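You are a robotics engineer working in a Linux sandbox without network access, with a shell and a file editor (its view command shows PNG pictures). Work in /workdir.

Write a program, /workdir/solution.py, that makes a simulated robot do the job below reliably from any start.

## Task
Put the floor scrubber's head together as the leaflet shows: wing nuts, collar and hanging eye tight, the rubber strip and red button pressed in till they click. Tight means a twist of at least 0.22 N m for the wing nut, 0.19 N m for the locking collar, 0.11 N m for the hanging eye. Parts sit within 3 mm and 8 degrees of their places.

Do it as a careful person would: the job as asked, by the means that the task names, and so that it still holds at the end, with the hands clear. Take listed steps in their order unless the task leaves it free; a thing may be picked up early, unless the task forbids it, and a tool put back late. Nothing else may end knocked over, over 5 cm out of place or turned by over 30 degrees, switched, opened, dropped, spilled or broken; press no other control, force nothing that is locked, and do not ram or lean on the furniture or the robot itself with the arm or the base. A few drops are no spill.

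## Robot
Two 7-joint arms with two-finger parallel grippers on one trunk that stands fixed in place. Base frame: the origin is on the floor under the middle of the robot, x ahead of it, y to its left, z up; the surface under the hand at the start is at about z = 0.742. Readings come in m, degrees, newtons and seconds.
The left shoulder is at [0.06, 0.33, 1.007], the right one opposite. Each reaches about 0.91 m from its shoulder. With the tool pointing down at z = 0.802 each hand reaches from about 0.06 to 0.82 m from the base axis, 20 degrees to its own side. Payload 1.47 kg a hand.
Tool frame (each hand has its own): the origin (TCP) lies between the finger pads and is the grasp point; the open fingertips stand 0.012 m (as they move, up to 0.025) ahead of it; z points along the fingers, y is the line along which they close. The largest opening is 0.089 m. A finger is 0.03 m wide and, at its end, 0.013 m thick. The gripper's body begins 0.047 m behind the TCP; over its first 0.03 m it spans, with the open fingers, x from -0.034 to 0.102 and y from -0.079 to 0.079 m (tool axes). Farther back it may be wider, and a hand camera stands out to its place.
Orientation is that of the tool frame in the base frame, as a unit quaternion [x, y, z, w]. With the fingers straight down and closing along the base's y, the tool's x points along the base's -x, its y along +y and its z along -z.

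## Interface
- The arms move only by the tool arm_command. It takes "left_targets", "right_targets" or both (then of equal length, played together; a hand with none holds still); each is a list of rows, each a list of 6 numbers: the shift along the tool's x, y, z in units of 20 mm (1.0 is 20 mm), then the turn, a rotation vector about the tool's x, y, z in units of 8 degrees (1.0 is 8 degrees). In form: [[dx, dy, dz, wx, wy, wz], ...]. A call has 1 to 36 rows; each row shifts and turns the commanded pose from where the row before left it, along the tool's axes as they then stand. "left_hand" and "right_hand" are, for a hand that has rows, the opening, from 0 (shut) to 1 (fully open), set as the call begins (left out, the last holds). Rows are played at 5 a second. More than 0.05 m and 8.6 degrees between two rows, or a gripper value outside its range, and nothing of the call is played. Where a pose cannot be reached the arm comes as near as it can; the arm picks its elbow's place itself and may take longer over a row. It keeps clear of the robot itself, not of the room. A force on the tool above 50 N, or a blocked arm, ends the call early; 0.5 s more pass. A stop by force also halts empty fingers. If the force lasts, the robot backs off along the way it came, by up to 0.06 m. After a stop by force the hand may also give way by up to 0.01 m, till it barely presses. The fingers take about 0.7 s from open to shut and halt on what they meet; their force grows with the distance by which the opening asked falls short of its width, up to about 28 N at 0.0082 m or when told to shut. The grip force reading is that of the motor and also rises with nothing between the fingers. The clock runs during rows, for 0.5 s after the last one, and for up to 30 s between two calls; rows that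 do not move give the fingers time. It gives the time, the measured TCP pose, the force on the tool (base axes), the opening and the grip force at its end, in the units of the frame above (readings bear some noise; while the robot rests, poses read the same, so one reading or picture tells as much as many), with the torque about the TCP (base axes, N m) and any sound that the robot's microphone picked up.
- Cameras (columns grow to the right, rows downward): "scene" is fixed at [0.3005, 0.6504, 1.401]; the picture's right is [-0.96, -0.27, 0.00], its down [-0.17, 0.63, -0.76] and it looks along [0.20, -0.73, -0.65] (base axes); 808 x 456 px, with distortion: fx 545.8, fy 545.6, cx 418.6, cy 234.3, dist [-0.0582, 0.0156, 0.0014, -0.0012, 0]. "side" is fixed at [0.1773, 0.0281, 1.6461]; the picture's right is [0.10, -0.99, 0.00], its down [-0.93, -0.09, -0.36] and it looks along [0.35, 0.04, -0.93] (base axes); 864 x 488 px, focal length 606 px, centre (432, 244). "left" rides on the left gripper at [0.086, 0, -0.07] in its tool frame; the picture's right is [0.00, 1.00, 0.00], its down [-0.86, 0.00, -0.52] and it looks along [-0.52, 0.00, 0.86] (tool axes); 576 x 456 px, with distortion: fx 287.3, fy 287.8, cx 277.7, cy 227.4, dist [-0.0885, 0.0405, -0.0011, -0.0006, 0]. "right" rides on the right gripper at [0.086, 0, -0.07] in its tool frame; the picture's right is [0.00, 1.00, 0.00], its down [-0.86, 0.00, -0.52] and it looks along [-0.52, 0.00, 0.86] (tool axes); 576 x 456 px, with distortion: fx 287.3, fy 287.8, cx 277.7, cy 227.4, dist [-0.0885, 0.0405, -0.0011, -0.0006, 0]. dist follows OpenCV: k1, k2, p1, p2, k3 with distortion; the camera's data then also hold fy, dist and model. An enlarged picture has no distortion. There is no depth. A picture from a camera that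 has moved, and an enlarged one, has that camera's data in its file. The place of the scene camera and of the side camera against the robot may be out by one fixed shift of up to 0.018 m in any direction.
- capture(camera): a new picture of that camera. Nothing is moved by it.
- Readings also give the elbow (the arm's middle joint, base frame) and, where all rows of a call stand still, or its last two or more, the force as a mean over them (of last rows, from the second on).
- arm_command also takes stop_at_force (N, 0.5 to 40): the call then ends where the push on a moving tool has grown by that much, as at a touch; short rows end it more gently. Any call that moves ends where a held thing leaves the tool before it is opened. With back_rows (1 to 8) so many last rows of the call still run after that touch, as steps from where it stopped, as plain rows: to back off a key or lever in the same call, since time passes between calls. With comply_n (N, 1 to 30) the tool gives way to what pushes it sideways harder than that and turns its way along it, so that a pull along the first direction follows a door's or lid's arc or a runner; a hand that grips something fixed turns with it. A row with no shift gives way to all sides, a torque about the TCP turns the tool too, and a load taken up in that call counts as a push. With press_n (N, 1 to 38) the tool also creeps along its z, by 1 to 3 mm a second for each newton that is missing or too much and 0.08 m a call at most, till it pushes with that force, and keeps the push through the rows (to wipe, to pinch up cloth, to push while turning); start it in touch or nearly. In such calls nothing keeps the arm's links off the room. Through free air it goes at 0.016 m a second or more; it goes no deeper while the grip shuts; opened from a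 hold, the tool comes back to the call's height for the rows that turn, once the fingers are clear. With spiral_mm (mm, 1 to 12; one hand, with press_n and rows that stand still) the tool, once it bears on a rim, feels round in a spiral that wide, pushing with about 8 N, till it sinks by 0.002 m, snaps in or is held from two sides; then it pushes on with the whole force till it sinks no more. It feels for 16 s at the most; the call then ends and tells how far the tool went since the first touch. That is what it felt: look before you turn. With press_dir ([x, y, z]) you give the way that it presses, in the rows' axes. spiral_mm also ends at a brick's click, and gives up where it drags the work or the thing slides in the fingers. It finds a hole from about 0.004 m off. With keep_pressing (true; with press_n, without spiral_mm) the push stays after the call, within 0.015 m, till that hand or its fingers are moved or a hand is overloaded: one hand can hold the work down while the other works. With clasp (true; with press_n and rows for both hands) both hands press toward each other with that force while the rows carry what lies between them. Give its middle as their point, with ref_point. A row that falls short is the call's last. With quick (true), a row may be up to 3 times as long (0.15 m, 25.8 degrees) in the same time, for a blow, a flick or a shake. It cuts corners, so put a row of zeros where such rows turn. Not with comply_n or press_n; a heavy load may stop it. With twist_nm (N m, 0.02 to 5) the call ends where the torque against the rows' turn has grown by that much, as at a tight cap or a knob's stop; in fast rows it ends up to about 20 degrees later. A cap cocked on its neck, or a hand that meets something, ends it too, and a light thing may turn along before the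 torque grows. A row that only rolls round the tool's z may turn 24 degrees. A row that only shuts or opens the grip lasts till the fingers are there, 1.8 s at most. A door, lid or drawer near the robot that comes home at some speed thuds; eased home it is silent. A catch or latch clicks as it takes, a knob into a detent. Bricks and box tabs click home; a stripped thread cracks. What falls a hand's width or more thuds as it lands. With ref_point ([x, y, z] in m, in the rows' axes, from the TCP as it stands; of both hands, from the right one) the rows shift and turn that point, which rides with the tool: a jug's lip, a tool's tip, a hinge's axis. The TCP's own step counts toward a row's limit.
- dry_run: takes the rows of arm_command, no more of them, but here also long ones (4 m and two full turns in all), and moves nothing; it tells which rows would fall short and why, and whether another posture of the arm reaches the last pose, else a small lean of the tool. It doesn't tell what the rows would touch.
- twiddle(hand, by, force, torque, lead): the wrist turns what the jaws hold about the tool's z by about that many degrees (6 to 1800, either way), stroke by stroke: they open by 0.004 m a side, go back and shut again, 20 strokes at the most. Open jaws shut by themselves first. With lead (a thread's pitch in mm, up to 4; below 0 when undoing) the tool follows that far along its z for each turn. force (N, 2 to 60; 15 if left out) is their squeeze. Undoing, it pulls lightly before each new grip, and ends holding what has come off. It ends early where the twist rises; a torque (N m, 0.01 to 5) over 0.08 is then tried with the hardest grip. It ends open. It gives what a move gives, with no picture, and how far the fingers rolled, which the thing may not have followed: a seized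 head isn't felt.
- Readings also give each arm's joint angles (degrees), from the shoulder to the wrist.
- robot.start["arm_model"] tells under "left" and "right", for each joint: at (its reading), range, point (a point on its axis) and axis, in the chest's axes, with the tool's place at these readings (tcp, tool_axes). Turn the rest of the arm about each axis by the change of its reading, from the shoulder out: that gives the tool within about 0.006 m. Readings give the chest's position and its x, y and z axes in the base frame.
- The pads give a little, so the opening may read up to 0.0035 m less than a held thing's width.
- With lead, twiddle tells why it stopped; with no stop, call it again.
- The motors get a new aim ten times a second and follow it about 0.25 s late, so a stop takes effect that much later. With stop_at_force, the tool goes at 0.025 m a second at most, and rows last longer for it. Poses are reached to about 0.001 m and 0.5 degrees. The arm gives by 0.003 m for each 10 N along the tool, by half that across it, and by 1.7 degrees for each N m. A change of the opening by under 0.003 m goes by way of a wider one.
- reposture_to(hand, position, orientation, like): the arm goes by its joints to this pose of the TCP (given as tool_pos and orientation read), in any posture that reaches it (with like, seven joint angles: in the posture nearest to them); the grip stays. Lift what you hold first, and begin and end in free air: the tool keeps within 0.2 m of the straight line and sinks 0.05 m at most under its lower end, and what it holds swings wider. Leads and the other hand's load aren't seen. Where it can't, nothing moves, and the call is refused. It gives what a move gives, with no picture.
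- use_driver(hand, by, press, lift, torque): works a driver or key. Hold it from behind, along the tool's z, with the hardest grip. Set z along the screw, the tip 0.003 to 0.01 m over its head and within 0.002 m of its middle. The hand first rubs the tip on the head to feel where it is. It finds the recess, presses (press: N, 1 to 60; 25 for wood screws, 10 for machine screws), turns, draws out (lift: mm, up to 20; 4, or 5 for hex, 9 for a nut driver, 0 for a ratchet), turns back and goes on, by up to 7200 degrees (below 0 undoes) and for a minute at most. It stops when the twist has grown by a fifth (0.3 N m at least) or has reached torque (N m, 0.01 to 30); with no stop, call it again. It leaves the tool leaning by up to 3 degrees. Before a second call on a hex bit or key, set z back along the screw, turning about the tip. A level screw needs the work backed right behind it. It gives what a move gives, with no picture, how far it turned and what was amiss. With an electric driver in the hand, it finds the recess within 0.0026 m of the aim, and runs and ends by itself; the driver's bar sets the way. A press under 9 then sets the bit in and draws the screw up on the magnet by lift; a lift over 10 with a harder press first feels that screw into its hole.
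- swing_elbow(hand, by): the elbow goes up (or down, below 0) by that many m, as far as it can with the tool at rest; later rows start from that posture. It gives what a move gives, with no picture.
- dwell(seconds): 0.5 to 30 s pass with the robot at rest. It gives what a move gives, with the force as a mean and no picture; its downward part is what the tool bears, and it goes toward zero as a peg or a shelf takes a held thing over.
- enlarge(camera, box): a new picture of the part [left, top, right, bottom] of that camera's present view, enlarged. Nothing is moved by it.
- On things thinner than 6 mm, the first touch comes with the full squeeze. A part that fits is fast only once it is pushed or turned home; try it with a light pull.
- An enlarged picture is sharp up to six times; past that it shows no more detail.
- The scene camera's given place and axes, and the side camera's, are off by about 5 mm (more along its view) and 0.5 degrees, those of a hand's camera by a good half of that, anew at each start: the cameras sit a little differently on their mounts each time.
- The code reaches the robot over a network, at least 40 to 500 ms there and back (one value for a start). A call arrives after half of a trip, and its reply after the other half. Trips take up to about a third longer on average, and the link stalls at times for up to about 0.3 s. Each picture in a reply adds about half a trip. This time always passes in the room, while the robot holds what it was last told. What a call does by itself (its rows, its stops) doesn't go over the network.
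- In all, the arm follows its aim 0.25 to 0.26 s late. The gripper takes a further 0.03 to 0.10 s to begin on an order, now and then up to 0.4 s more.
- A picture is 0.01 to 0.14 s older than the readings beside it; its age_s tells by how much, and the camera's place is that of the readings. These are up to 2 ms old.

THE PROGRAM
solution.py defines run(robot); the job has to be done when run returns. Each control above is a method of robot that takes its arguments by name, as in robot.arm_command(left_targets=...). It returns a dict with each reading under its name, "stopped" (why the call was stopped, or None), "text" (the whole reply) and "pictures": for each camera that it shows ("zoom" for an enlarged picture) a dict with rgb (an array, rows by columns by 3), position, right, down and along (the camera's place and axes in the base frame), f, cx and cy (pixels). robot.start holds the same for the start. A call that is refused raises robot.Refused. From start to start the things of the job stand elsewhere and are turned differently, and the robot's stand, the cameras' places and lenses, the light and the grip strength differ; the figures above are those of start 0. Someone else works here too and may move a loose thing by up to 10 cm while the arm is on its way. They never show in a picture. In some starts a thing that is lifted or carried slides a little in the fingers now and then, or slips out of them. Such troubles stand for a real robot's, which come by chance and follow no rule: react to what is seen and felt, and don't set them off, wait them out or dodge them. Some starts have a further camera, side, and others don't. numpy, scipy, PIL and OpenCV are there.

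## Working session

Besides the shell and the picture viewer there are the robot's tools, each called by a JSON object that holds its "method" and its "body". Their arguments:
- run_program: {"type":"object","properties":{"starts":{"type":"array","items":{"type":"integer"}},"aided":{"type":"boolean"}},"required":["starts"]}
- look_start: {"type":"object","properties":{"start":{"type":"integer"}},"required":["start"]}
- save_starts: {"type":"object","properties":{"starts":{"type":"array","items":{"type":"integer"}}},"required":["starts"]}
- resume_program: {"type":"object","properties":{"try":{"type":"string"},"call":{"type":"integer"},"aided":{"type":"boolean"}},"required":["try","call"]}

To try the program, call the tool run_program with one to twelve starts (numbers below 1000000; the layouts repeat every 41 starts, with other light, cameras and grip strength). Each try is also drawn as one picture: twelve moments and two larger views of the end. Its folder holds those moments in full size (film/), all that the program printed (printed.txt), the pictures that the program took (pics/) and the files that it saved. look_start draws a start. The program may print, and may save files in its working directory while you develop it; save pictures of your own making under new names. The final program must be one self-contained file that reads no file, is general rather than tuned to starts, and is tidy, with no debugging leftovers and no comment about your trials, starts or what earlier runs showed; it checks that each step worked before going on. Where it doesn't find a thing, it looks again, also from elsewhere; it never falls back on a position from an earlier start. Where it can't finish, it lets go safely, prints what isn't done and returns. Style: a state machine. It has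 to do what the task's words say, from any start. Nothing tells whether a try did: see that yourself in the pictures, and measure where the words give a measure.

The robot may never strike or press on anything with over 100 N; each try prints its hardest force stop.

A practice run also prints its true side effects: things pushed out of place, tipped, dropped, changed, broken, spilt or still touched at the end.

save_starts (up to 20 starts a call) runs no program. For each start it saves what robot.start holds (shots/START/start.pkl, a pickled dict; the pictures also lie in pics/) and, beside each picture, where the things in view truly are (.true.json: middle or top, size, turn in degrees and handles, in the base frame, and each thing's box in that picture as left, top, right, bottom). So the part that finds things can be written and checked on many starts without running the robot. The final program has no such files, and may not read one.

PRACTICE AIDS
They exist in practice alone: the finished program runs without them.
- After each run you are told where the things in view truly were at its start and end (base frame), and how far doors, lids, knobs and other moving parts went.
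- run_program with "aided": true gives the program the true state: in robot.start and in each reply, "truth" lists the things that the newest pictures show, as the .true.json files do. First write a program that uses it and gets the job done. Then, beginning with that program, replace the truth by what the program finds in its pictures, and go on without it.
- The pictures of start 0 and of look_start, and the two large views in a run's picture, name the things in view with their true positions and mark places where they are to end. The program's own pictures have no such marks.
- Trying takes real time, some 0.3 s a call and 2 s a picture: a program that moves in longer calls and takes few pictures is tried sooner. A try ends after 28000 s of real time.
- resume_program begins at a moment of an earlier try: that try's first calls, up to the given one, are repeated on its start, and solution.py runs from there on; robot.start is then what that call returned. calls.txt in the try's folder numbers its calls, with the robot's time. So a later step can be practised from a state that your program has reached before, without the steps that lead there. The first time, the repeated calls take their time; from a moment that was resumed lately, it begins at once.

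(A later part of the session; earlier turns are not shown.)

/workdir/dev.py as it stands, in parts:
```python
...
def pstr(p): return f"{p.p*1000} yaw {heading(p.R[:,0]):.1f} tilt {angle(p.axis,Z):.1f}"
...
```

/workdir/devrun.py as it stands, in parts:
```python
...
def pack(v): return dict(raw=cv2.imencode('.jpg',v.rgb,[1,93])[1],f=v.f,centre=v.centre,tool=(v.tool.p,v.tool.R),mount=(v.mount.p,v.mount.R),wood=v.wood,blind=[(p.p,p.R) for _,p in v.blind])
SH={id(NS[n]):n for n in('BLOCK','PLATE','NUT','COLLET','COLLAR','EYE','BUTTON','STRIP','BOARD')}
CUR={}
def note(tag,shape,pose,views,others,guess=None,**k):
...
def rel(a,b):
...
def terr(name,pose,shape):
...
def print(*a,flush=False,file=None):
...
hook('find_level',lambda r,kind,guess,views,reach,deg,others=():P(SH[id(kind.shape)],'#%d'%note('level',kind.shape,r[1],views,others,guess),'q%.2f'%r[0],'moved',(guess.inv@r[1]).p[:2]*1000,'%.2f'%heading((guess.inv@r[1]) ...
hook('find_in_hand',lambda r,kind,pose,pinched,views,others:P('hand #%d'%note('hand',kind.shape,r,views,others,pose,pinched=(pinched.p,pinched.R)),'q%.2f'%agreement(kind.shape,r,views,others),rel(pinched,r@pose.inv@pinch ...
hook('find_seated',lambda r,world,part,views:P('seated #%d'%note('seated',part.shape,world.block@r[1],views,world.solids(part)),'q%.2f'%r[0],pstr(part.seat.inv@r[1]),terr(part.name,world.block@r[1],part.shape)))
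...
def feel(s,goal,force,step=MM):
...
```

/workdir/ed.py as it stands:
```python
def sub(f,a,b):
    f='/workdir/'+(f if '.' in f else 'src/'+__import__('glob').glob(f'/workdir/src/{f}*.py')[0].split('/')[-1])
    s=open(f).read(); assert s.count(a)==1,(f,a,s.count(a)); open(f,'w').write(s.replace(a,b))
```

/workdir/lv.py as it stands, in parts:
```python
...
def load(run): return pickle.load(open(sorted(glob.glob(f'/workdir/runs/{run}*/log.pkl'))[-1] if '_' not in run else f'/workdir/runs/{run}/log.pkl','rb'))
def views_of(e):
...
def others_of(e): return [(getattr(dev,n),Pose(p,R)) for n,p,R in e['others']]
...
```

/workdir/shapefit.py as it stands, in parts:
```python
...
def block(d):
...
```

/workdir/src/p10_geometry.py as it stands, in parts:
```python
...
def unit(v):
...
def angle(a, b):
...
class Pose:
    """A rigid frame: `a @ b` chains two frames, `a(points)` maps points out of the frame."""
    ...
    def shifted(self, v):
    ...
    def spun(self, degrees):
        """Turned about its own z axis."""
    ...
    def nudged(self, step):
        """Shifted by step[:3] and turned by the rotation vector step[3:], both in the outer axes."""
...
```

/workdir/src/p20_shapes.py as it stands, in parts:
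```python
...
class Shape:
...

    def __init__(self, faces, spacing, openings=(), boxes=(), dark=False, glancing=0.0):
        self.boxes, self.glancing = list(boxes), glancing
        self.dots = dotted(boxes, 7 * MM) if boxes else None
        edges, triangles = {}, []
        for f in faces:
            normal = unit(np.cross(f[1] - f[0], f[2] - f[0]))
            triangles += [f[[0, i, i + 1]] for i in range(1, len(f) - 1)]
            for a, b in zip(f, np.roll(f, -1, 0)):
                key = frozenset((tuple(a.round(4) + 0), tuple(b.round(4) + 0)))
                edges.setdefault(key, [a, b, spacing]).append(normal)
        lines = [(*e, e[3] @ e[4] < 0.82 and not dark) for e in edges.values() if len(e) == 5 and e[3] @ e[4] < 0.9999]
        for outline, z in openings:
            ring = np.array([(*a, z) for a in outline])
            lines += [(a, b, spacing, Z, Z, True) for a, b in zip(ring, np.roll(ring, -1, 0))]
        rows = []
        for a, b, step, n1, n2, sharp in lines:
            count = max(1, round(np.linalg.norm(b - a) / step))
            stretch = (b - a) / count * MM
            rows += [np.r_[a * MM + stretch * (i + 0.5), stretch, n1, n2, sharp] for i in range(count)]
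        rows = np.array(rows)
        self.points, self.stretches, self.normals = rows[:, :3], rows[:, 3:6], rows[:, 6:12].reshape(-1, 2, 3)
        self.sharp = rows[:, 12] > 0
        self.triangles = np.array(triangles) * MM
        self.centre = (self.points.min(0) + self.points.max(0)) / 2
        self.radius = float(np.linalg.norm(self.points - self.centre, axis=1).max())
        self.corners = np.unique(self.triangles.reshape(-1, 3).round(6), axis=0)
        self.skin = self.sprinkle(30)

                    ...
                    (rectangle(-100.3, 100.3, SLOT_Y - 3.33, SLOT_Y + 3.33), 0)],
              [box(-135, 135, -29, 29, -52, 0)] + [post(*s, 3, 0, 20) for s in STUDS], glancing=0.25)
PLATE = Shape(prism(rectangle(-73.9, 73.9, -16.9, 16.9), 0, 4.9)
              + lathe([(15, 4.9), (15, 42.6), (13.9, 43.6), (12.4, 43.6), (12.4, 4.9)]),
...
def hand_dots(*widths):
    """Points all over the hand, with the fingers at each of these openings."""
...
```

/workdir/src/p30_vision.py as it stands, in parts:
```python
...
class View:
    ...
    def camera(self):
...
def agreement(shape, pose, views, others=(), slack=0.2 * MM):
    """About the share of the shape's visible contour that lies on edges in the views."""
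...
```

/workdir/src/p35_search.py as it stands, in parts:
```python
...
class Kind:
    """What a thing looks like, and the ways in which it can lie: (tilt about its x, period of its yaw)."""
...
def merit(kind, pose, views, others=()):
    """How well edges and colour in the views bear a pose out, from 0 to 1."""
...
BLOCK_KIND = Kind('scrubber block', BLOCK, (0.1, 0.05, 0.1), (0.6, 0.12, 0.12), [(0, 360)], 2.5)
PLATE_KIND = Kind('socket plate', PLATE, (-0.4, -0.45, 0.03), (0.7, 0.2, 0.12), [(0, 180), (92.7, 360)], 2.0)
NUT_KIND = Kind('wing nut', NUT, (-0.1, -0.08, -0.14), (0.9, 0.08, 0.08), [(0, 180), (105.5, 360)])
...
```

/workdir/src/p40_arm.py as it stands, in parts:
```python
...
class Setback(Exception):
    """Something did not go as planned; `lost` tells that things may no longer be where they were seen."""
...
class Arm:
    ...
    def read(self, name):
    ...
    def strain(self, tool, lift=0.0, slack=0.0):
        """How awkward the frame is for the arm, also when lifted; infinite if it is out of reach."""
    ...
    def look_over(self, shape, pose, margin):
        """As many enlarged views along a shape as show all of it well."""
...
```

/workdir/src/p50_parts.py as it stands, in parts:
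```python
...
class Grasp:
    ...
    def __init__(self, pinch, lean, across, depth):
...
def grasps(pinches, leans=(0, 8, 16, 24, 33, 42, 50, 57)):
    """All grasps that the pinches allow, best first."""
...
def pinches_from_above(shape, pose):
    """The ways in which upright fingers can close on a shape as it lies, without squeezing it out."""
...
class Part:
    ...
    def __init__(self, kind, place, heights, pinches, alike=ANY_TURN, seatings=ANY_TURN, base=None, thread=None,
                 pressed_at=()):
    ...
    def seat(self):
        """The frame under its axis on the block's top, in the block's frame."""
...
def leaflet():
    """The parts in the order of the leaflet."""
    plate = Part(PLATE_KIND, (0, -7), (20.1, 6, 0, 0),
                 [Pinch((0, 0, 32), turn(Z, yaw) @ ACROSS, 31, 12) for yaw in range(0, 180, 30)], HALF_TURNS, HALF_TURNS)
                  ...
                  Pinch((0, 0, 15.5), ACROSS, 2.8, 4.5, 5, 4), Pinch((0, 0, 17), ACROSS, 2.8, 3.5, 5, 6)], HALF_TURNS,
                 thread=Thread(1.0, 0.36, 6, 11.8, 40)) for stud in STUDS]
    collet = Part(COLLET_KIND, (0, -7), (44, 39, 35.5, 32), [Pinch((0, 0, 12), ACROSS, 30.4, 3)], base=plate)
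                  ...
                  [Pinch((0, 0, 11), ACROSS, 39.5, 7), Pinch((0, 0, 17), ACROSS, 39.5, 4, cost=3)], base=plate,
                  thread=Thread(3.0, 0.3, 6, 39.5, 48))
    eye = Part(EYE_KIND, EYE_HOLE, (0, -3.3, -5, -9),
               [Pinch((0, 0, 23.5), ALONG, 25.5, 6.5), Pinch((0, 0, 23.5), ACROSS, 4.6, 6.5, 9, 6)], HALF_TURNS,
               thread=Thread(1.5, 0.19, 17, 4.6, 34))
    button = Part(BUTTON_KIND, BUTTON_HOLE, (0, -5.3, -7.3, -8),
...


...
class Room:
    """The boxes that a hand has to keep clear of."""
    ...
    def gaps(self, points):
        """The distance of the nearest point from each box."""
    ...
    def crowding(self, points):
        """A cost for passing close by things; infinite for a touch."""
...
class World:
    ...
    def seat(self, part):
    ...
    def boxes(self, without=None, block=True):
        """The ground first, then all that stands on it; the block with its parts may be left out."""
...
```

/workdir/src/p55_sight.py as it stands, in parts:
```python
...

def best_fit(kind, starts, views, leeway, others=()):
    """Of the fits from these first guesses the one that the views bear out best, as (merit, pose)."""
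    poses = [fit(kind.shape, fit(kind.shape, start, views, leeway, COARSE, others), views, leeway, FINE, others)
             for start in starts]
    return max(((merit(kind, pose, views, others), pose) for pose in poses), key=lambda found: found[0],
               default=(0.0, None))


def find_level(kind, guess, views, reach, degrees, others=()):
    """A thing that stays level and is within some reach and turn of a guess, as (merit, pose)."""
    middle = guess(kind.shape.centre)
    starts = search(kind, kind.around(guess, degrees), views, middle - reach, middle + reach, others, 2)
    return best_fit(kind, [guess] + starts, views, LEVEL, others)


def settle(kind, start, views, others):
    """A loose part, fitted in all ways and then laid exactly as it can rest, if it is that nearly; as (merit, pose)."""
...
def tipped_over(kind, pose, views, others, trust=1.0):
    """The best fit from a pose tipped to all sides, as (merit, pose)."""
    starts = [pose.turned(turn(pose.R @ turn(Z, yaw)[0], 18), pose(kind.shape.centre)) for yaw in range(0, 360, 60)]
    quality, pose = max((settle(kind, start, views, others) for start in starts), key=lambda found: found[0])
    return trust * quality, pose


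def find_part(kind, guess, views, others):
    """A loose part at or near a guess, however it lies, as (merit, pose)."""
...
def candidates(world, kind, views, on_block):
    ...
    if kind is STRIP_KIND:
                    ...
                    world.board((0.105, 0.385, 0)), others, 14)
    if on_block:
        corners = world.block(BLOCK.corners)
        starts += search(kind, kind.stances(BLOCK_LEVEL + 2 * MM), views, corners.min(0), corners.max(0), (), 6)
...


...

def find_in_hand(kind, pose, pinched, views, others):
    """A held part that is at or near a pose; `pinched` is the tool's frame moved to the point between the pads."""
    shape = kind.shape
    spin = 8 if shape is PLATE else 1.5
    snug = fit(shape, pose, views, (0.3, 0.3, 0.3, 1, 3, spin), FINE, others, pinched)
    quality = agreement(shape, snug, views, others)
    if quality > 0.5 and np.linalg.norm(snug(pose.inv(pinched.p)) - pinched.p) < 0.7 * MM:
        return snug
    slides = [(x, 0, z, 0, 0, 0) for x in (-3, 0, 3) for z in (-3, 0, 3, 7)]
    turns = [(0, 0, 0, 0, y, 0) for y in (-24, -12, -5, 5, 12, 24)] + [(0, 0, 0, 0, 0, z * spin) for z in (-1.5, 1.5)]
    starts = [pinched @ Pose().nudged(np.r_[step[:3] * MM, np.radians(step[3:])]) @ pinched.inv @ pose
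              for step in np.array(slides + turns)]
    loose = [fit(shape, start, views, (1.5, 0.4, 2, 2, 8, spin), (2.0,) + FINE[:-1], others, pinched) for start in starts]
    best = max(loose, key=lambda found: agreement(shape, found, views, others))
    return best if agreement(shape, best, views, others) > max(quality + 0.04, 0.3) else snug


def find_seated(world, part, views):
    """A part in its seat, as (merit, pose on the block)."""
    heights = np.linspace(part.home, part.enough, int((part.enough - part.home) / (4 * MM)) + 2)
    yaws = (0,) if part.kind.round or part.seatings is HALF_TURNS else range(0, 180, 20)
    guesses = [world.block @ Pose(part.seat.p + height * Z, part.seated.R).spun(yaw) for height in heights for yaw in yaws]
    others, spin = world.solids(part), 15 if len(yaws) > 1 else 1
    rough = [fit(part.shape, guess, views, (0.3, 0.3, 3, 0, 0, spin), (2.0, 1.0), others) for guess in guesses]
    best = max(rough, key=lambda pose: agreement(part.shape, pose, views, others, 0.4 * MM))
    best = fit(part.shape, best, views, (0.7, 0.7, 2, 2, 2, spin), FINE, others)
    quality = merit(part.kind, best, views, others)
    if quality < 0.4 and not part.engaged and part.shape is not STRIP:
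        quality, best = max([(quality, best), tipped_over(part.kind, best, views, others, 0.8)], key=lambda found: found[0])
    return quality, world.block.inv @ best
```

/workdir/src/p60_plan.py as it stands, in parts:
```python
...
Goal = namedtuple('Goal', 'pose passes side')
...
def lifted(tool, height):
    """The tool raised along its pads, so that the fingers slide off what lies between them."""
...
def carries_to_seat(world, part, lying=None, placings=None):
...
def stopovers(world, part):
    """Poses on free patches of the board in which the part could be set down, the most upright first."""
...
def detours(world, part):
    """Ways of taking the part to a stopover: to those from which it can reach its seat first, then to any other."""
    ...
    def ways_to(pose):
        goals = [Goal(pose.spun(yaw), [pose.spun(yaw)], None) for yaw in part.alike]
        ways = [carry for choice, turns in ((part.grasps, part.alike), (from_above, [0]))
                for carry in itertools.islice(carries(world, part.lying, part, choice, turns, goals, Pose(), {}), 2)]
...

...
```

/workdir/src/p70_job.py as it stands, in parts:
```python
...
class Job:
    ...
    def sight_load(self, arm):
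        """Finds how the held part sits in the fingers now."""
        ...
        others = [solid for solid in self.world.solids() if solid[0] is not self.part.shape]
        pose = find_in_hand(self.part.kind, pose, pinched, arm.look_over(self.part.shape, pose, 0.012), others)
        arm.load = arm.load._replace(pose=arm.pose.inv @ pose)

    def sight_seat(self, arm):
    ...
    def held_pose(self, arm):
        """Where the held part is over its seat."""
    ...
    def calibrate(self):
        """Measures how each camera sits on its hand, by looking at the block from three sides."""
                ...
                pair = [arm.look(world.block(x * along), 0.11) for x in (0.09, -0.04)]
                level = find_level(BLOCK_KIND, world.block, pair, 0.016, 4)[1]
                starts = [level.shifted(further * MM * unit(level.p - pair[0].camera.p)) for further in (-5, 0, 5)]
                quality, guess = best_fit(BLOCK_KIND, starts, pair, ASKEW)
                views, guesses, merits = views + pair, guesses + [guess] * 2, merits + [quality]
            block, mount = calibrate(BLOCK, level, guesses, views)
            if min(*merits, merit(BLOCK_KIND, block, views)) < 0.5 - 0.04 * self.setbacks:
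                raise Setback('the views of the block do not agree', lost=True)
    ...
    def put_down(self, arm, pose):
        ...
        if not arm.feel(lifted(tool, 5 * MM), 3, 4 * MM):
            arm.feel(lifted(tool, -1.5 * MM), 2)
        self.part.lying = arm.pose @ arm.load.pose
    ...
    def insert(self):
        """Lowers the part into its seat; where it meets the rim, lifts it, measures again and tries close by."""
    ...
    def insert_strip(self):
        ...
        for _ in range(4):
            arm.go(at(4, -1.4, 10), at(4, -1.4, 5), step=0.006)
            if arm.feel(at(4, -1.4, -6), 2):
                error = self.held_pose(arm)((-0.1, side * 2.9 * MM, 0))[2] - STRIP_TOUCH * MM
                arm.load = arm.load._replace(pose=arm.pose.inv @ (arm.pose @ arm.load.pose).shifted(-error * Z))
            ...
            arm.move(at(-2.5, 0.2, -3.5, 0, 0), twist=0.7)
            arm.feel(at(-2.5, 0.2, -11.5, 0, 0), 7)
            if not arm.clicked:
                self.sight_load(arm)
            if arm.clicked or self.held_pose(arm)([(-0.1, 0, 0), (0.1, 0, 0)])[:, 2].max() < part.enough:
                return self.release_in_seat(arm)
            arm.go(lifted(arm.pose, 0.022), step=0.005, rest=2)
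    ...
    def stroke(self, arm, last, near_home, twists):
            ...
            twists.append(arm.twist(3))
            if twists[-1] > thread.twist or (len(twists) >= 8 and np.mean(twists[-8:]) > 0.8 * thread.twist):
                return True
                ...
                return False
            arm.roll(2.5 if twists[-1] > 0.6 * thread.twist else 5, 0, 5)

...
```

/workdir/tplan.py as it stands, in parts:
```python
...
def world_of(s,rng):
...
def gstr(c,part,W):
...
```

View /workdir/v/a.png

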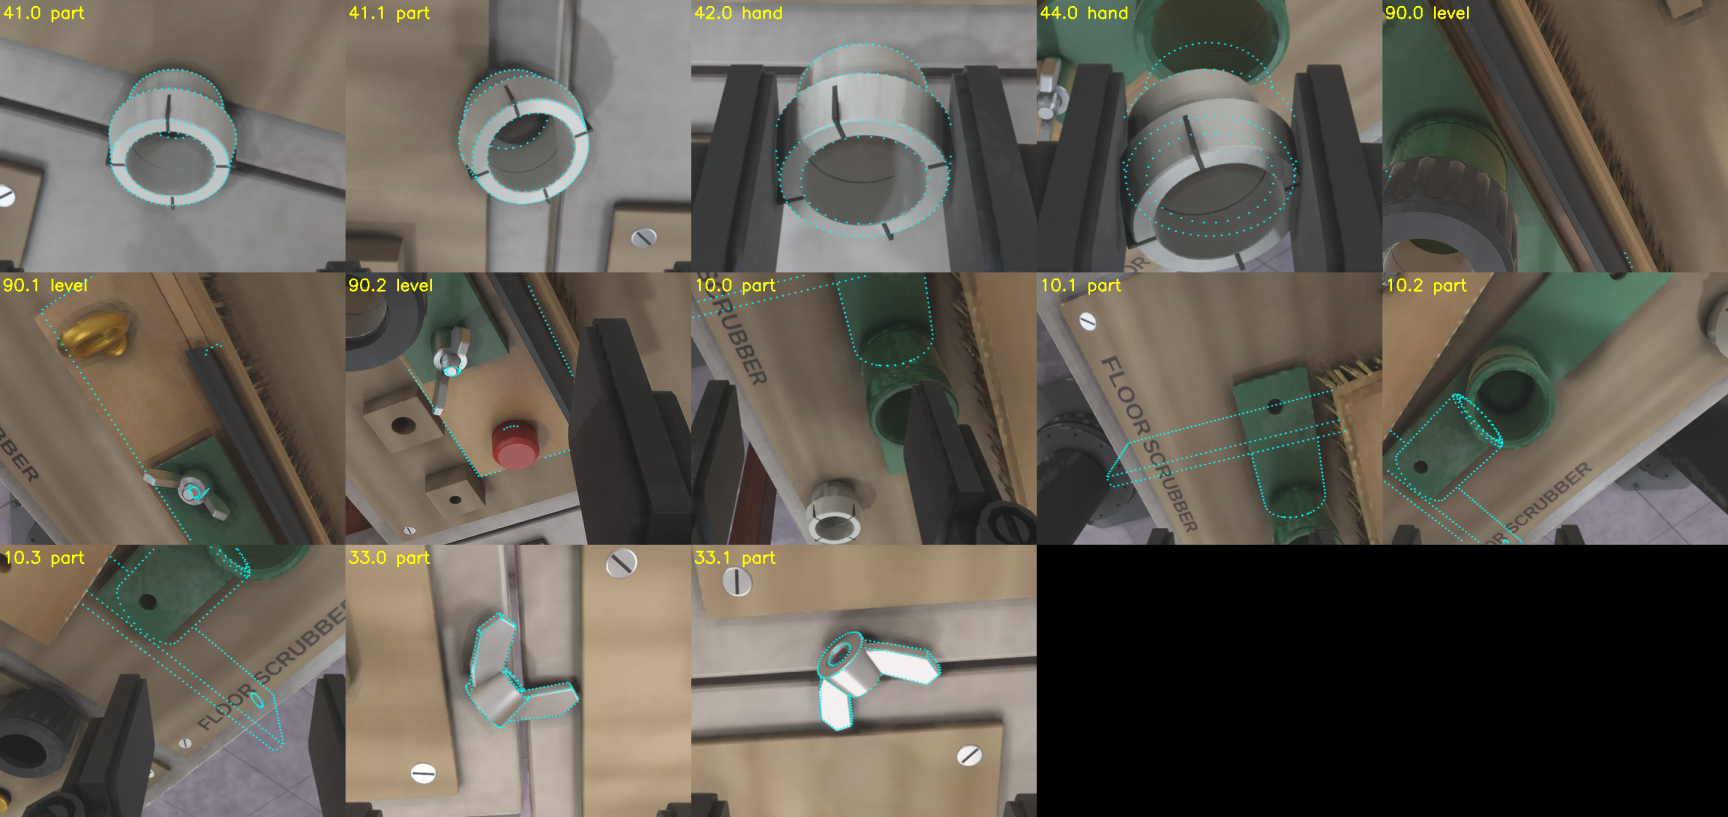

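```bash
cd /workdir && cat tplan.py; grep -n "BOARD #" runs/029_start29/dev.txt
```

```text
from dev import *
from layouts import truth
KN={'socket plate':PLATE_KIND,'collet':COLLET_KIND,'wing nut':NUT_KIND,'locking collar':COLLAR_KIND,'rubber strip':STRIP_KIND,'colour button':BUTTON_KIND,'hanging eye':EYE_KIND}
def world_of(s,rng):
    st=pickle.load(open(f'shots/{s}/start.pkl','rb')); T=truth(s)
    W=World([Arm(None,x,st) for x in('left','right')])
    S=[t for t in T if t['name']=='rubber strip'][0]; W.board=Pose([S['centre'][0]-.085,S['centre'][1]-.085,.744])
    b=[t for t in T if t['name']=='scrubber block'][0]; W.block=Pose([*b['centre'][:2],.796],turn(Z,b['yaw']))
    T=sorted(T,key=lambda t:W.block.inv(t['centre'])[0])
    for t in T:
        if t['name'] in KN:
            k=KN[t['name']]; p=[p for p in W.parts if p.kind is k and not p.lying][0]
            if t['tilt']>45:
                way=min((w for w,_ in k.ways),key=lambda w:abs(w-t['tilt']))
                p.lying=resting(k.shape,turn(Z,rng.uniform(0,360))@turn(X,way),.744 if t['foot_top_z'][0]>.735 else .744).shifted([*t['centre'][:2],0])
            else:
                R=turn(Z,t['yaw'])@turn(Y,t['tilt']); p.lying=Pose(np.array(t['centre'])-R@k.shape.centre,R)
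                if t['tilt']<3: p.lying.p[2]=t['foot_top_z'][0]
    return W
def gstr(c,part,W):
    g=c.grasp; q=g.tool.inv(g.point)
    return f"{c.arm.side[0]}{c.cost:.0f}"+(f"/l{angle(g.tool.axis,-Z)*np.sign(g.tool.R[2,0]):.0f}" if angle(g.tool.axis,-Z)>1 else '')+(f"/u{q[0]*1000:.0f}" if abs(q[0])>1e-4 else '')+('/tilt' if c.start[1] else '')
def plan_all(W,rng):
    out=[]; t0=time.time()
    for p in W.parts:
        t1=time.time()
        c=next(carries_to_seat(W,p),None); o=p.name.split()[-1][:3]+(':T ' if angle(p.lying.axis,Z)>45 else ':')
        if not c or c.cost>12:
            b,cost=elbow_room(W,p)
            if cost<(c.cost if c else np.inf)-4: W.block=b; o+='shift(%s) '%(c and round(c.cost)); c=next(carries_to_seat(W,p),None)
        if not c:
            d=next(detours(W,p),None)
            if d:
                o+='via '+gstr(d,p,W)+'->t%.0f '%angle(d.goal.pose.axis,Z); p.lying=d.goal.pose; c=next(carries_to_seat(W,p),None)
        o+=gstr(c,p,W)+('/w%.0f'%(c.grasp.width*1000) if c.grasp.width<.005 else '') if c else 'NONE'
        p.lying=None; p.seated=p.seat.spun(0 if p.shape in(PLATE,STRIP) else rng.uniform(0,180))@Pose(p.home*Z)
        if p.thread:
            S=screwings(W,p); o+=(f"[{S[0].worker.side[0]}{S[0].cost:.0f}"+(f"/l{angle(S[0].axis,-Z):.0f}" if angle(S[0].axis,-Z)>1 else '')+"]" if S[0].cost>4 else '') if S else '[NONE]'
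        if time.time()-t1>8: o+='(%.0fs)'%(time.time()-t1)
        if len(o)>6: out.append(o)
    return ' '.join(out)
if __name__=='__main__':
  rng=np.random.default_rng(int(sys.argv[2]) if len(sys.argv)>2 else 0)
  for s in map(int,sys.argv[1].split(',')):
    if os.path.exists(f'v/sorted{s}.pkl'):
        from tsort import sorted_world
        W=sorted_world(s)
        if s==9: W.parts[5].lying.p+=[.0,-.002,.009]
        if s==29: W.parts[2].lying.p[2]-=.0005
    else: W=world_of(s,rng)
    print(s,plan_all(W,rng),flush=True)
25:      BOARD #12 q0.39 moved [ 1.18 -1.04] -0.00
```

```bash
cd /workdir && cat > /tmp/t10.py <<'EOF'
import sys; sys.path.insert(0,'/workdir')
from tplan import *
from lv import load
L=load('029_start29'); W=world_of(29,np.random.default_rng(0)); W.board=Pose(*L[12]['pose']); print(pstr(W.board))
for p in W.parts[:2]: p.lying=None; p.seated=p.seat@Pose(p.home*Z)
part=W.parts[2]; part.lying=Pose(*L[33]['pose'])
c=part.lying(NUT.corners); print('z',c[:,2].min(),c[:,2].max(),'wing tips',part.lying(np.array([[16.85,0,12.5],[-16.85,0,12.5],[12,0,19.5],[-12,0,19.5],[0,0,0]])*MM)*1000, W.board.inv(part.lying.p))
room=Room(W.boxes(without=part))
for pin in pinches_from_above(NUT,part.lying):
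    print('pinch',pin.point,pin.width,pin.cost,part.lying(np.array(pin.point)*MM))
    for g in grasps([pin],(0,16,33))[:]:
        T=part.lying@g.tool; d=T(hand_dots(round(g.width,3),round(g.opening,3)))
        if room.crowding(d)<np.inf: print('   ok',g.cost,room.crowding(d),d[:,2].min(),[a.strain(T,HOVER) for a in W.arms])
    g=grasps([pin],(0,))[0]; T=part.lying@g.tool; d=T(hand_dots(round(g.width,3),round(g.opening,3))); print('  low',d[:,2].min(),np.round(room.gaps(d)[:5]*1000,1))
print([pstr(p) for p in stopovers(W,part)][:4])
EOF
python /tmp/t10.py
```

```text
[622.68   4.96 744.  ] yaw -0.0 tilt 0.0
z 0.7398860788282515 0.7540228584594963 wing tips [[ 564.06 -230.38  748.54]
 [ 536.7  -248.97  742.1 ]
 [ 564.17 -238.67  746.61]
 [ 544.69 -251.91  742.02]
 [ 543.14 -229.64  747.11]] [-0.08 -0.23  0.  ]
pinch [ 4.83 -0.    9.3 ] 29.359877105791952 3.8567719522803277 [ 0.55 -0.23  0.75]
   ok 5.856771952280328 7.137060642242432 0.7441825648112663 [inf, np.float64(0.6398953968674465)]
   ok 6.151216396724772 10.542668342590332 0.7391205949159143 [inf, np.float64(0.758678604679697)]
   ok 6.551216396724772 4.505011558532715 0.7441825648112663 [inf, np.float64(0.6603505186193468)]
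   ok 6.551216396724772 7.02207612991333 0.7441825648112663 [inf, np.float64(0.6192606494339776)]
   ok 6.836930682439058 8.852417945861816 0.7391205949159207 [inf, np.float64(0.7535392031834308)]
   ok 7.706771952280327 5.661307334899902 0.7402231443391811 [inf, np.float64(0.7428434417692671)]
   ok 8.106771952280328 3.6747937202453613 0.7441825648112663 [inf, np.float64(0.6765846891745394)]
   ok 8.106771952280328 4.692203044891357 0.7441825648112663 [inf, np.float64(0.6026241971957955)]
   ok 8.151216396724772 7.143436431884766 0.7415237491557602 [inf, np.float64(0.7615052970520474)]
   ok 8.392486237994614 6.812873840332031 0.7402231443391876 [inf, np.float64(0.7693026918806154)]
   ok 8.836930682439057 3.5548057556152344 0.7415237491557667 [inf, np.float64(0.7507029057507977)]
   ok 9.406771952280327 5.743629455566406 0.7392243435481456 [np.float64(1.2103117759553654), np.float64(1.13693272022908)]
   ok 9.706771952280327 2.100729465484619 0.7426262985790272 [inf, np.float64(0.7456891530137909)]
   ok 9.797049730058106 4.066827774047852 0.7411878750845398 [inf, np.float64(0.7289008259138495)]
   ok 9.851216396724773 8.776443481445312 0.7391424638279518 [np.float64(1.0920607395587083), np.float64(1.1561236174562743)]
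   ok 10.197049730058106 3.6747937202453613 0.7441825648112663 [inf, np.float64(0.6906945112079705)]
   ok 10.197049730058106 3.6747937202453613 0.7441825648112663 [inf, np.float64(0.5879739829701339)]
   ok 10.392486237994614 2.101712942123413 0.7426262985790336 [inf, np.float64(0.7664854515319032)]
   ok 10.482764015772393 5.1775641441345215 0.7411878750845462 [inf, np.float64(0.7830083342891586)]
   ok 11.406771952280327 2.802016496658325 0.7413210199680099 [np.float64(1.1648754417932488), np.float64(1.1424896571304575)]
   ok 11.497049730058105 2.347182273864746 0.7411305801706966 [np.float64(1.2749786100266063), np.float64(1.1249075778285373)]
   ok 11.797049730058106 0.6725344657897949 0.7435910293243857 [inf, np.float64(0.7317631105800256)]
   ok 12.482764015772393 1.2549409866333008 0.7435910293243921 [inf, np.float64(0.780207827394926)]
   ok 13.497049730058105 0.6325126886367798 0.7432272565905609 [np.float64(1.229639552530492), np.float64(1.130493303080412)]
  low 0.7416825648112663 [  3.2   0.  429.    0.   73. ]
pinch [-0.09 -0.   14.02] 33.77508232715048 1.7846879774063809 [ 0.55 -0.24  0.75]
   ok 6.079132421850826 14.92159652709961 0.7399408410003881 [np.float64(0.8555127944332119), np.float64(0.11621491218481217)]
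   ok 7.634687977406381 10.05463695526123 0.7410433904236551 [np.float64(1.0789332951064756), np.float64(0.11621491218481217)]
   ok 9.33468797740638 10.899279594421387 0.7397338458596883 [np.float64(0.4839882961627866), np.float64(0.4839882961627866)]
   ok 9.72496575518416 7.7998857498168945 0.7420081211690137 [np.float64(1.2745899770616742), np.float64(0.11621491218481217)]
   ok 11.424965755184159 6.987712860107422 0.7416400824822391 [np.float64(0.4839882961627866), np.float64(0.4839882961627866)]
  low 0.7401010046798923 [  1.6   0.  434.4   0.   66.5]
pinch [ 0.17 -0.   15.55] 33.737469181251534 2.493581174929964 [ 0.55 -0.24  0.74]
  low 0.739935301721848 [  1.4   0.  429.3   0.   63. ]
pinch [-3.67 -0.12 10.86] 29.69277844546018 3.9369827476248465 [ 0.55 -0.24  0.74]
  low 0.7397542398651048 [  1.3   0.  411.2   0.   50.6]
pinch [ 4.83 -0.    9.3 ] 29.359877105772547 3.856771952337573 [ 0.55 -0.23  0.75]
   ok 5.8567719523375725 7.137060642242432 0.7441825648112673 [inf, np.float64(3.3306690738754696e-16)]
   ok 6.151216396782018 8.852417945861816 0.7391205949159152 [inf, np.float64(0.11621491218481284)]
   ok 6.551216396782017 7.02207612991333 0.7441825648112673 [inf, np.float64(3.3306690738754696e-16)]
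   ok 6.551216396782017 4.505011558532715 0.7441825648112673 [inf, np.float64(3.3306690738754696e-16)]
   ok 6.836930682496304 10.542668342590332 0.7391205949159216 [inf, np.float64(0.11621491218481284)]
   ok 7.706771952337573 6.812873840332031 0.7402231443391821 [inf, np.float64(0.11621491218481284)]
   ok 8.106771952337573 4.692203044891357 0.7441825648112673 [inf, np.float64(3.3306690738754696e-16)]
   ok 8.106771952337573 3.6747937202453613 0.7441825648112673 [inf, np.float64(3.3306690738754696e-16)]
   ok 8.151216396782019 3.5548057556152344 0.7415237491557612 [inf, np.float64(0.11621491218481284)]
   ok 8.392486238051859 5.661307334899902 0.7402231443391886 [inf, np.float64(0.11621491218481284)]
   ok 8.836930682496304 7.143436431884766 0.7415237491557677 [inf, np.float64(0.11621491218481284)]
   ok 9.406771952337573 11.477323532104492 0.7392243435481465 [inf, np.float64(0.48398829616278727)]
   ok 9.706771952337572 2.101712942123413 0.7426262985790282 [inf, np.float64(0.11621491218481284)]
   ok 9.79704973011535 5.1775641441345215 0.7411878750845406 [inf, np.float64(0.11621491218481284)]
   ok 10.197049730115351 3.6747937202453613 0.7441825648112673 [inf, np.float64(3.3306690738754696e-16)]
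   ok 10.197049730115351 3.6747937202453613 0.7441825648112673 [inf, np.float64(3.3306690738754696e-16)]
   ok 10.392486238051859 2.100729465484619 0.7426262985790346 [inf, np.float64(0.11621491218481284)]
   ok 10.482764015829638 4.066827774047852 0.7411878750845471 [inf, np.float64(0.11621491218481284)]
   ok 10.821057666623288 5.743629455566406 0.7392243435481592 [np.float64(2.158091154407794), np.float64(0.48398829616278694)]
   ok 11.265502111067732 11.279692649841309 0.7391424638279653 [np.float64(2.0277620534750778), np.float64(0.48398829616278694)]
   ok 11.406771952337573 11.365743637084961 0.7413210199680108 [inf, np.float64(0.48398829616278727)]
   ok 11.497049730115352 4.882384777069092 0.7411305801706973 [inf, np.float64(0.48398829616278727)]
   ok 11.79704973011535 1.2549409866333008 0.7435910293243867 [inf, np.float64(0.11621491218481284)]
   ok 12.482764015829638 0.6725344657897949 0.7435910293243931 [inf, np.float64(0.11621491218481284)]
   ok 12.821057666623288 2.956704616546631 0.7413210199680236 [np.float64(2.1091765279322656), np.float64(0.48398829616278694)]
   ok 12.911335444401066 2.3683364391326904 0.7411305801707101 [np.float64(2.2302326375104324), np.float64(0.48398829616278694)]
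   ok 13.497049730115352 3.535634994506836 0.7432272565905617 [inf, np.float64(0.48398829616278727)]
   ok 14.911335444401066 0.6325126886367798 0.7432272565905744 [np.float64(2.1814304268133125), np.float64(0.48398829616278694)]
  low 0.7416825648112673 [  3.2   0.  378.4   0.   73. ]
pinch [-0.09 -0.   14.02] 33.77508232716036 1.7846879774038813 [ 0.55 -0.24  0.75]
   ok 6.7648467075626115 14.92159652709961 0.7399408410003939 [inf, np.float64(0.49919176935066023)]
   ok 8.320402263118167 10.05463695526123 0.7410433904236609 [inf, np.float64(0.5158054465756694)]
   ok 10.410680040895945 7.7998857498168945 0.7420081211690194 [inf, np.float64(0.5302709520318545)]
   ok 10.748973691689596 10.899279594421387 0.7397338458597005 [inf, np.float64(0.8532561503605696)]
   ok 12.839251469467374 6.987712860107422 0.7416400824822514 [inf, np.float64(0.8660009868286154)]
  low 0.7401010046798915 [  1.6   0.  390.6   0.   66.5]
pinch [ 0.17 -0.   15.55] 33.7374691812511 2.493581174931821 [ 0.55 -0.24  0.74]
  low 0.739935301721848 [  1.4   0.  405.9   0.   63. ]
pinch [-3.67 -0.12 10.86] 29.692778445462366 3.936982747579773 [ 0.55 -0.24  0.74]
  low 0.7397542398651047 [  1.3   0.  411.2   0.   50.6]
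['[547.69  64.96 744.  ] yaw -90.0 tilt 0.0', '[547.69  64.96 744.  ] yaw -45.0 tilt 0.0', '[547.69  64.96 744.  ] yaw -135.0 tilt 0.0', '[547.69 124.96 744.  ] yaw -90.0 tilt 0.0']
```

```bash
cd /workdir && cat > /tmp/e5.py <<'EOF'
import sys; sys.path.insert(0,'/workdir')
from ed import sub
# glancing only for calibration
sub('p20','''    def __init__(self, faces, spacing, openings=(), boxes=(), dark=False, glancing=0.0):
        self.boxes, self.glancing = list(boxes), glancing
''','''    def __init__(self, faces, spacing, openings=(), boxes=(), dark=False):
        self.boxes, self.glancing = list(boxes), 0.0
''')
sub('p20','''for s in STUDS], glancing=0.25)
''','''for s in STUDS])
# The block as the gauge for calibrating the cameras, where its distance is not known well.
GAUGE = copy.copy(BLOCK)
GAUGE.glancing = 0.25
''')
sub('p35','''PLATE_KIND =''','''GAUGE_KIND = Kind('gauge', GAUGE, BLOCK_KIND.tone, BLOCK_KIND.spread, [], 2.5)
PLATE_KIND =''')
sub('p70','''                level = find_level(BLOCK_KIND, world.block, pair, 0.016, 4)[1]
                starts = [level.shifted(further * MM * unit(level.p - pair[0].camera.p)) for further in (-5, 0, 5)]
                quality, guess = best_fit(BLOCK_KIND, starts, pair, ASKEW)
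''','''                level = find_level(GAUGE_KIND, world.block, pair, 0.016, 4)[1]
                starts = [level.shifted(further * MM * unit(level.p - pair[0].camera.p)) for further in range(-8, 9, 4)]
                quality, guess = best_fit(GAUGE_KIND, starts, pair, ASKEW)
''')
sub('p70','calibrate(BLOCK, level, guesses, views)','calibrate(GAUGE, level, guesses, views)')
sub('p70','merit(BLOCK_KIND, block, views)) < 0.5','merit(GAUGE_KIND, block, views)) < 0.5')
sub('devrun.py',"'STRIP','BOARD')}","'STRIP','BOARD','GAUGE')}")
# best_fit: second round along the length
sub('p55','''    """Of the fits from these first guesses the one that the views bear out best, as (merit, pose)."""
    poses = [fit(kind.shape, fit(kind.shape, start, views, leeway, COARSE, others), views, leeway, FINE, others)
             for start in starts]
    return max(((merit(kind, pose, views, others), pose) for pose in poses), key=lambda found: found[0],
               default=(0.0, None))
''','''    """Of the fits from these first guesses the one that the views bear out best, as (merit, pose).

    A poor fit is tried again further along the thing's length, as few edges tell where it ends.
    """
    def rated(start, spreads):
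        pose = fit(kind.shape, start, views, leeway, spreads, others)
        return merit(kind, pose, views, others), pose

    quality, pose = best(rated(start, COARSE + FINE) for start in starts)
    if quality > 0.55:
        return quality, pose
    return best([(quality, pose)] + [rated(pose @ Pose(x * MM * X), FINE[2:]) for x in (-3, -2, -1, 1, 2, 3)])
''')
sub('p55','''def best_fit(''','''def best(found):
    return max(found, key=lambda pair: pair[0])


def best_fit(''')
sub('p55','''    quality, pose = max((settle(kind, start, views, others) for start in starts), key=lambda found: found[0])
    return trust * quality, pose''','''    quality, pose = best(settle(kind, start, views, others) for start in starts)
    return trust * quality, pose''')
sub('p55','''    quality, pose = max((settle(kind, start, views, others) for start in starts), key=lambda found: found[0])
    if quality < 0.55:
        return max((quality, pose), tipped_over(kind, pose, views, others), key=lambda found: found[0])
    return quality, pose
''','''    quality, pose = best(settle(kind, start, views, others) for start in starts)
    return (quality, pose) if quality > 0.55 else best([(quality, pose), tipped_over(kind, pose, views, others)])
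''')
sub('p55','''    best = max(rough, key=lambda pose: agreement(part.shape, pose, views, others, 0.4 * MM))
    best = fit(part.shape, best, views, (0.7, 0.7, 2, 2, 2, spin), FINE, others)
    quality = merit(part.kind, best, views, others)
    if quality < 0.4 and not part.engaged and part.shape is not STRIP:
        quality, best = max([(quality, best), tipped_over(part.kind, best, views, others, 0.8)], key=lambda found: found[0])
    return quality, world.block.inv @ best
''','''    pose = max(rough, key=lambda pose: agreement(part.shape, pose, views, others, 0.4 * MM))
    pose = fit(part.shape, pose, views, (0.7, 0.7, 2, 2, 2, spin), FINE, others)
    quality = merit(part.kind, pose, views, others)
    if quality < 0.4 and not part.engaged and part.shape is not STRIP:
        quality, pose = best([(quality, pose), tipped_over(part.kind, pose, views, others, 0.8)])
    return quality, world.block.inv @ pose
''')
# in hand
s=open('/workdir/src/p55_sight.py').read()
a=s.index('def find_in_hand'); b=s.index('def find_seated')
s=s[:a]+'''def find_in_hand(kind, pose, pinched, views, others):
    """A held part at or near a pose, as (merit, pose); `pinched` is the tool's frame moved to the point between the pads.

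    The camera looks along the strip, and so cannot tell how low that hangs.
    """
    shape = kind.shape
    spin = 8 if shape is PLATE else 1.5

    def rated(step, leeway, spreads):
        start = pinched @ Pose().nudged(np.r_[np.multiply(step[:3], MM), np.radians(step[3:])]) @ pinched.inv @ pose
        found = fit(shape, start, views, leeway, spreads, others, pinched)
        return agreement(shape, found, views, others), found

    if shape is STRIP:
        return rated(STILL, (1, 0.3, 0, 0.5, 0, spin), FINE)
    quality, snug = rated(STILL, (0.3, 0.3, 0.3, 1, 3, spin), FINE)
    if quality > 0.5 and np.linalg.norm(snug(pose.inv(pinched.p)) - pinched.p) < 0.7 * MM:
        return quality, snug
    steps = [(x, 0, z, 0, 0, 0) for x in (-3, 0, 3) for z in (-3, 0, 3, 7)]
    steps += [(0, 0, 0, 0, y, 0) for y in (-24, -12, -5, 5, 12, 24)] + [(0, 0, 0, 0, 0, z * spin) for z in (-1.5, 1.5)]
    loose = best(rated(step, (1.5, 0.4, 2, 2, 8, spin), (2.0,) + FINE[:-1]) for step in steps)
    if loose[0] < 0.35:
        steps = [(0, 0, z, x, y, 0) for z in (-6, 0, 6) for x in (-12, 0, 12) for y in (-15, 0, 15)]
        loose = best([loose] + [rated(step, (3, 1, 3, 8, 8, spin), (2.0,) + FINE[:-1]) for step in steps])
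    return loose if loose[0] > max(quality + 0.04, 0.3) else (quality, snug)


'''+s[b:]
open('/workdir/src/p55_sight.py','w').write(s)
sub('p70','''        pose = find_in_hand(self.part.kind, pose, pinched, arm.look_over(self.part.shape, pose, 0.012), others)
        arm.load = arm.load._replace(pose=arm.pose.inv @ pose)
''','''        quality, pose = find_in_hand(self.part.kind, pose, pinched, arm.look_over(self.part.shape, pose, 0.012), others)
        if quality < 0.18 - 0.03 * self.setbacks and self.part.shape is not STRIP:
            raise Setback('it cannot be made out between the fingers')
        arm.load = arm.load._replace(pose=arm.pose.inv @ pose)
''')
sub('devrun.py',"""note('hand',kind.shape,r,views,others,pose,pinched=(pinched.p,pinched.R)),'q%.2f'%agreement(kind.shape,r,views,others),rel(pinched,r@pose.inv@pinched),terr(kind.name,r,kind.shape)""","""note('hand',kind.shape,r[1],views,others,pose,pinched=(pinched.p,pinched.R)),'q%.2f'%r[0],rel(pinched,r[1]@pose.inv@pinched),terr(kind.name,r[1],kind.shape)""")
sub('p70','arm.feel(lifted(tool, -1.5 * MM), 2)','arm.feel(lifted(tool, -6 * MM), 2)')
# strip
sub('p70','''            arm.go(at(4, -1.4, 10), at(4, -1.4, 5), step=0.006)
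            if arm.feel(at(4, -1.4, -6), 2):
''','''            arm.go(at(4, -1.4, 12), step=0.006)
            if arm.feel(at(4, -1.4, -8), 2):
''')
sub('p70','''            arm.feel(at(-2.5, 0.2, -11.5, 0, 0), 7)
            if not arm.clicked:
                self.sight_load(arm)
            if arm.clicked or self.held_pose(arm)([(-0.1, 0, 0), (0.1, 0, 0)])[:, 2].max() < part.enough:
''','''            arm.feel(at(-2.5, 0.2, -16, 0, 0), 7)
            if arm.clicked or self.held_pose(arm).p[2] < part.enough:
''')
# stopovers
sub('p60','''        goals = [Goal(pose.spun(yaw), [pose.spun(yaw)], None) for yaw in part.alike]
''','''        drop = 4 * MM * (angle(pose.axis, Z) > 45)
        goals = [Goal(pose.spun(yaw), [pose.spun(yaw).shifted(drop * Z)], None) for yaw in part.alike]
''')
sub('p55','''    if on_block:
''','''    starts += [part.lying for part in world.parts if part.kind is kind and part.lying]
    if on_block:
''')
# twists
sub('p50','Thread(1.5, 0.19,','Thread(1.5, 0.16,')
sub('p50','Thread(1.0, 0.36,','Thread(1.0, 0.33,')
sub('p50','Thread(3.0, 0.3,','Thread(3.0, 0.275,')
sub('p70','if twists[-1] > 0.6 * thread.twist else','if max(twists[-4:]) > 0.6 * thread.twist else')
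sub('p70','np.mean(twists[-8:]) > 0.8 * thread.twist','np.mean(twists[-8:]) > 0.87 * thread.twist')
EOF
python /tmp/e5.py; grep -n "best" src/p60_plan.py | head -3; cat >> /tmp/t10.py <<'EOF'
t0=time.time()
for d in itertools.islice(detours(W,part),3): print('DETOUR',gstr(d,part,W),d.grasp.width,pstr(d.goal.pose),time.time()-t0)
part.lying=d.goal.pose
c=next(carries_to_seat(W,part),None); print('DIRECT',c and gstr(c,part,W))
for d in itertools.islice(detours(W,part),3): print('DETOUR',gstr(d,part,W),d.grasp.width,pstr(d.goal.pose),time.time()-t0)
EOF
python /tmp/t10.py | grep "^D"
cat > /tmp/t11.py <<'EOF'
import sys; sys.path.insert(0,'/workdir')
from lv import *
for run,ids in (('029_start4',(12,16,41)),('029_start7',(90,91))):
    L=load(run)
    for i in ids:
        e=L[i]; t0=time.time(); q,p=find_level(BLOCK_KIND,Pose(*e['guess']),views_of(e),.012,4,others_of(e)); print(run,i,'%.2f'%q,(Pose(*e['pose']).inv@p).p*1000,time.time()-t0)
L=load('029_start7'); e=L[44]; t0=time.time(); g=Pose(*e['guess']); pin=Pose(*e['pinched'])
q,p=find_in_hand(COLLET_KIND,g,pin,views_of(e),others_of(e)); d=pin.inv@p@g.inv@pin; print(q,d.p*1000,Rotation.from_matrix(d.R).as_rotvec(degrees=True),time.time()-t0)
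L=load('029_start29')
for k in (3,7,11):
    V=views_of(L[k]); qs=[]
    for j in range(3):
        pair=V[2*j:2*j+2]
        for v in pair: v.mount=Pose(*L[k-3+j]['views'][0]['mount'])
        level=find_level(GAUGE_KIND,Pose(*L[k-3+j]['guess']),pair,0.016,4)[1]
        qs.append(best_fit(GAUGE_KIND,[level.shifted(f*MM*unit(level.p-pair[0].camera.p)) for f in range(-8,9,4)],pair,ASKEW)[0])
    print(k,np.round(qs,2))
EOF
python /tmp/t11.py
```

```text
23:    best, dots = (np.inf, None), hand_dots(round(grasp.width, 3), round(grasp.opening, 3))
26:        if costs[k] >= best[0] - 0.2:
28:        best = min(best, (costs[k] + max(room.crowding(tool(dots)) for tool in tools), label), key=lambda b: b[0])
DETOUR r16/l-98/u-5 0.029359877105772546 [557.08  64.96 752.08] yaw -90.0 tilt 105.5 19.384747982025146
DETOUR r16/l98/u5 0.02935987710579195 [557.08  64.96 752.08] yaw -90.0 tilt 105.5 19.38500738143921
DETOUR r17/l-88/u-9 0.029359877105772546 [554.33  71.61 752.08] yaw -45.0 tilt 105.5 22.172614336013794
DIRECT l23/l-57/u-12
DETOUR l6/l-105 0.033935584886313784 [557.08  64.96 752.08] yaw -90.0 tilt 105.5 50.051223278045654
DETOUR r7/l105 0.029738265231932716 [557.08  64.96 752.08] yaw -90.0 tilt 105.5 50.05138039588928
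DETOUR l21/l-57/u-12 0.0338 [557.08  64.96 752.08] yaw 90.0 tilt 105.5 50.05149483680725
029_start4 12 0.28 [ 1.75 -0.    0.  ] 1.3462872505187988
029_start4 16 0.42 [ 1.57 -0.    0.  ] 1.644270658493042
029_start4 41 0.63 [-1.05  0.16  0.  ] 0.445054292678833
029_start7 90 0.25 [-0.02 -0.22  0.  ] 1.8676679134368896
029_start7 91 0.29 [-0.14 -0.12  0.  ] 1.344510555267334
0.6569490896724005 [-0.45 -0.19 -6.46] [11.82 -1.68  0.  ] 3.4600470066070557
3 [0.67 0.66 0.73]
7 [0.68 0.72 0.79]
11 [0.68 0.67 0.65]
```

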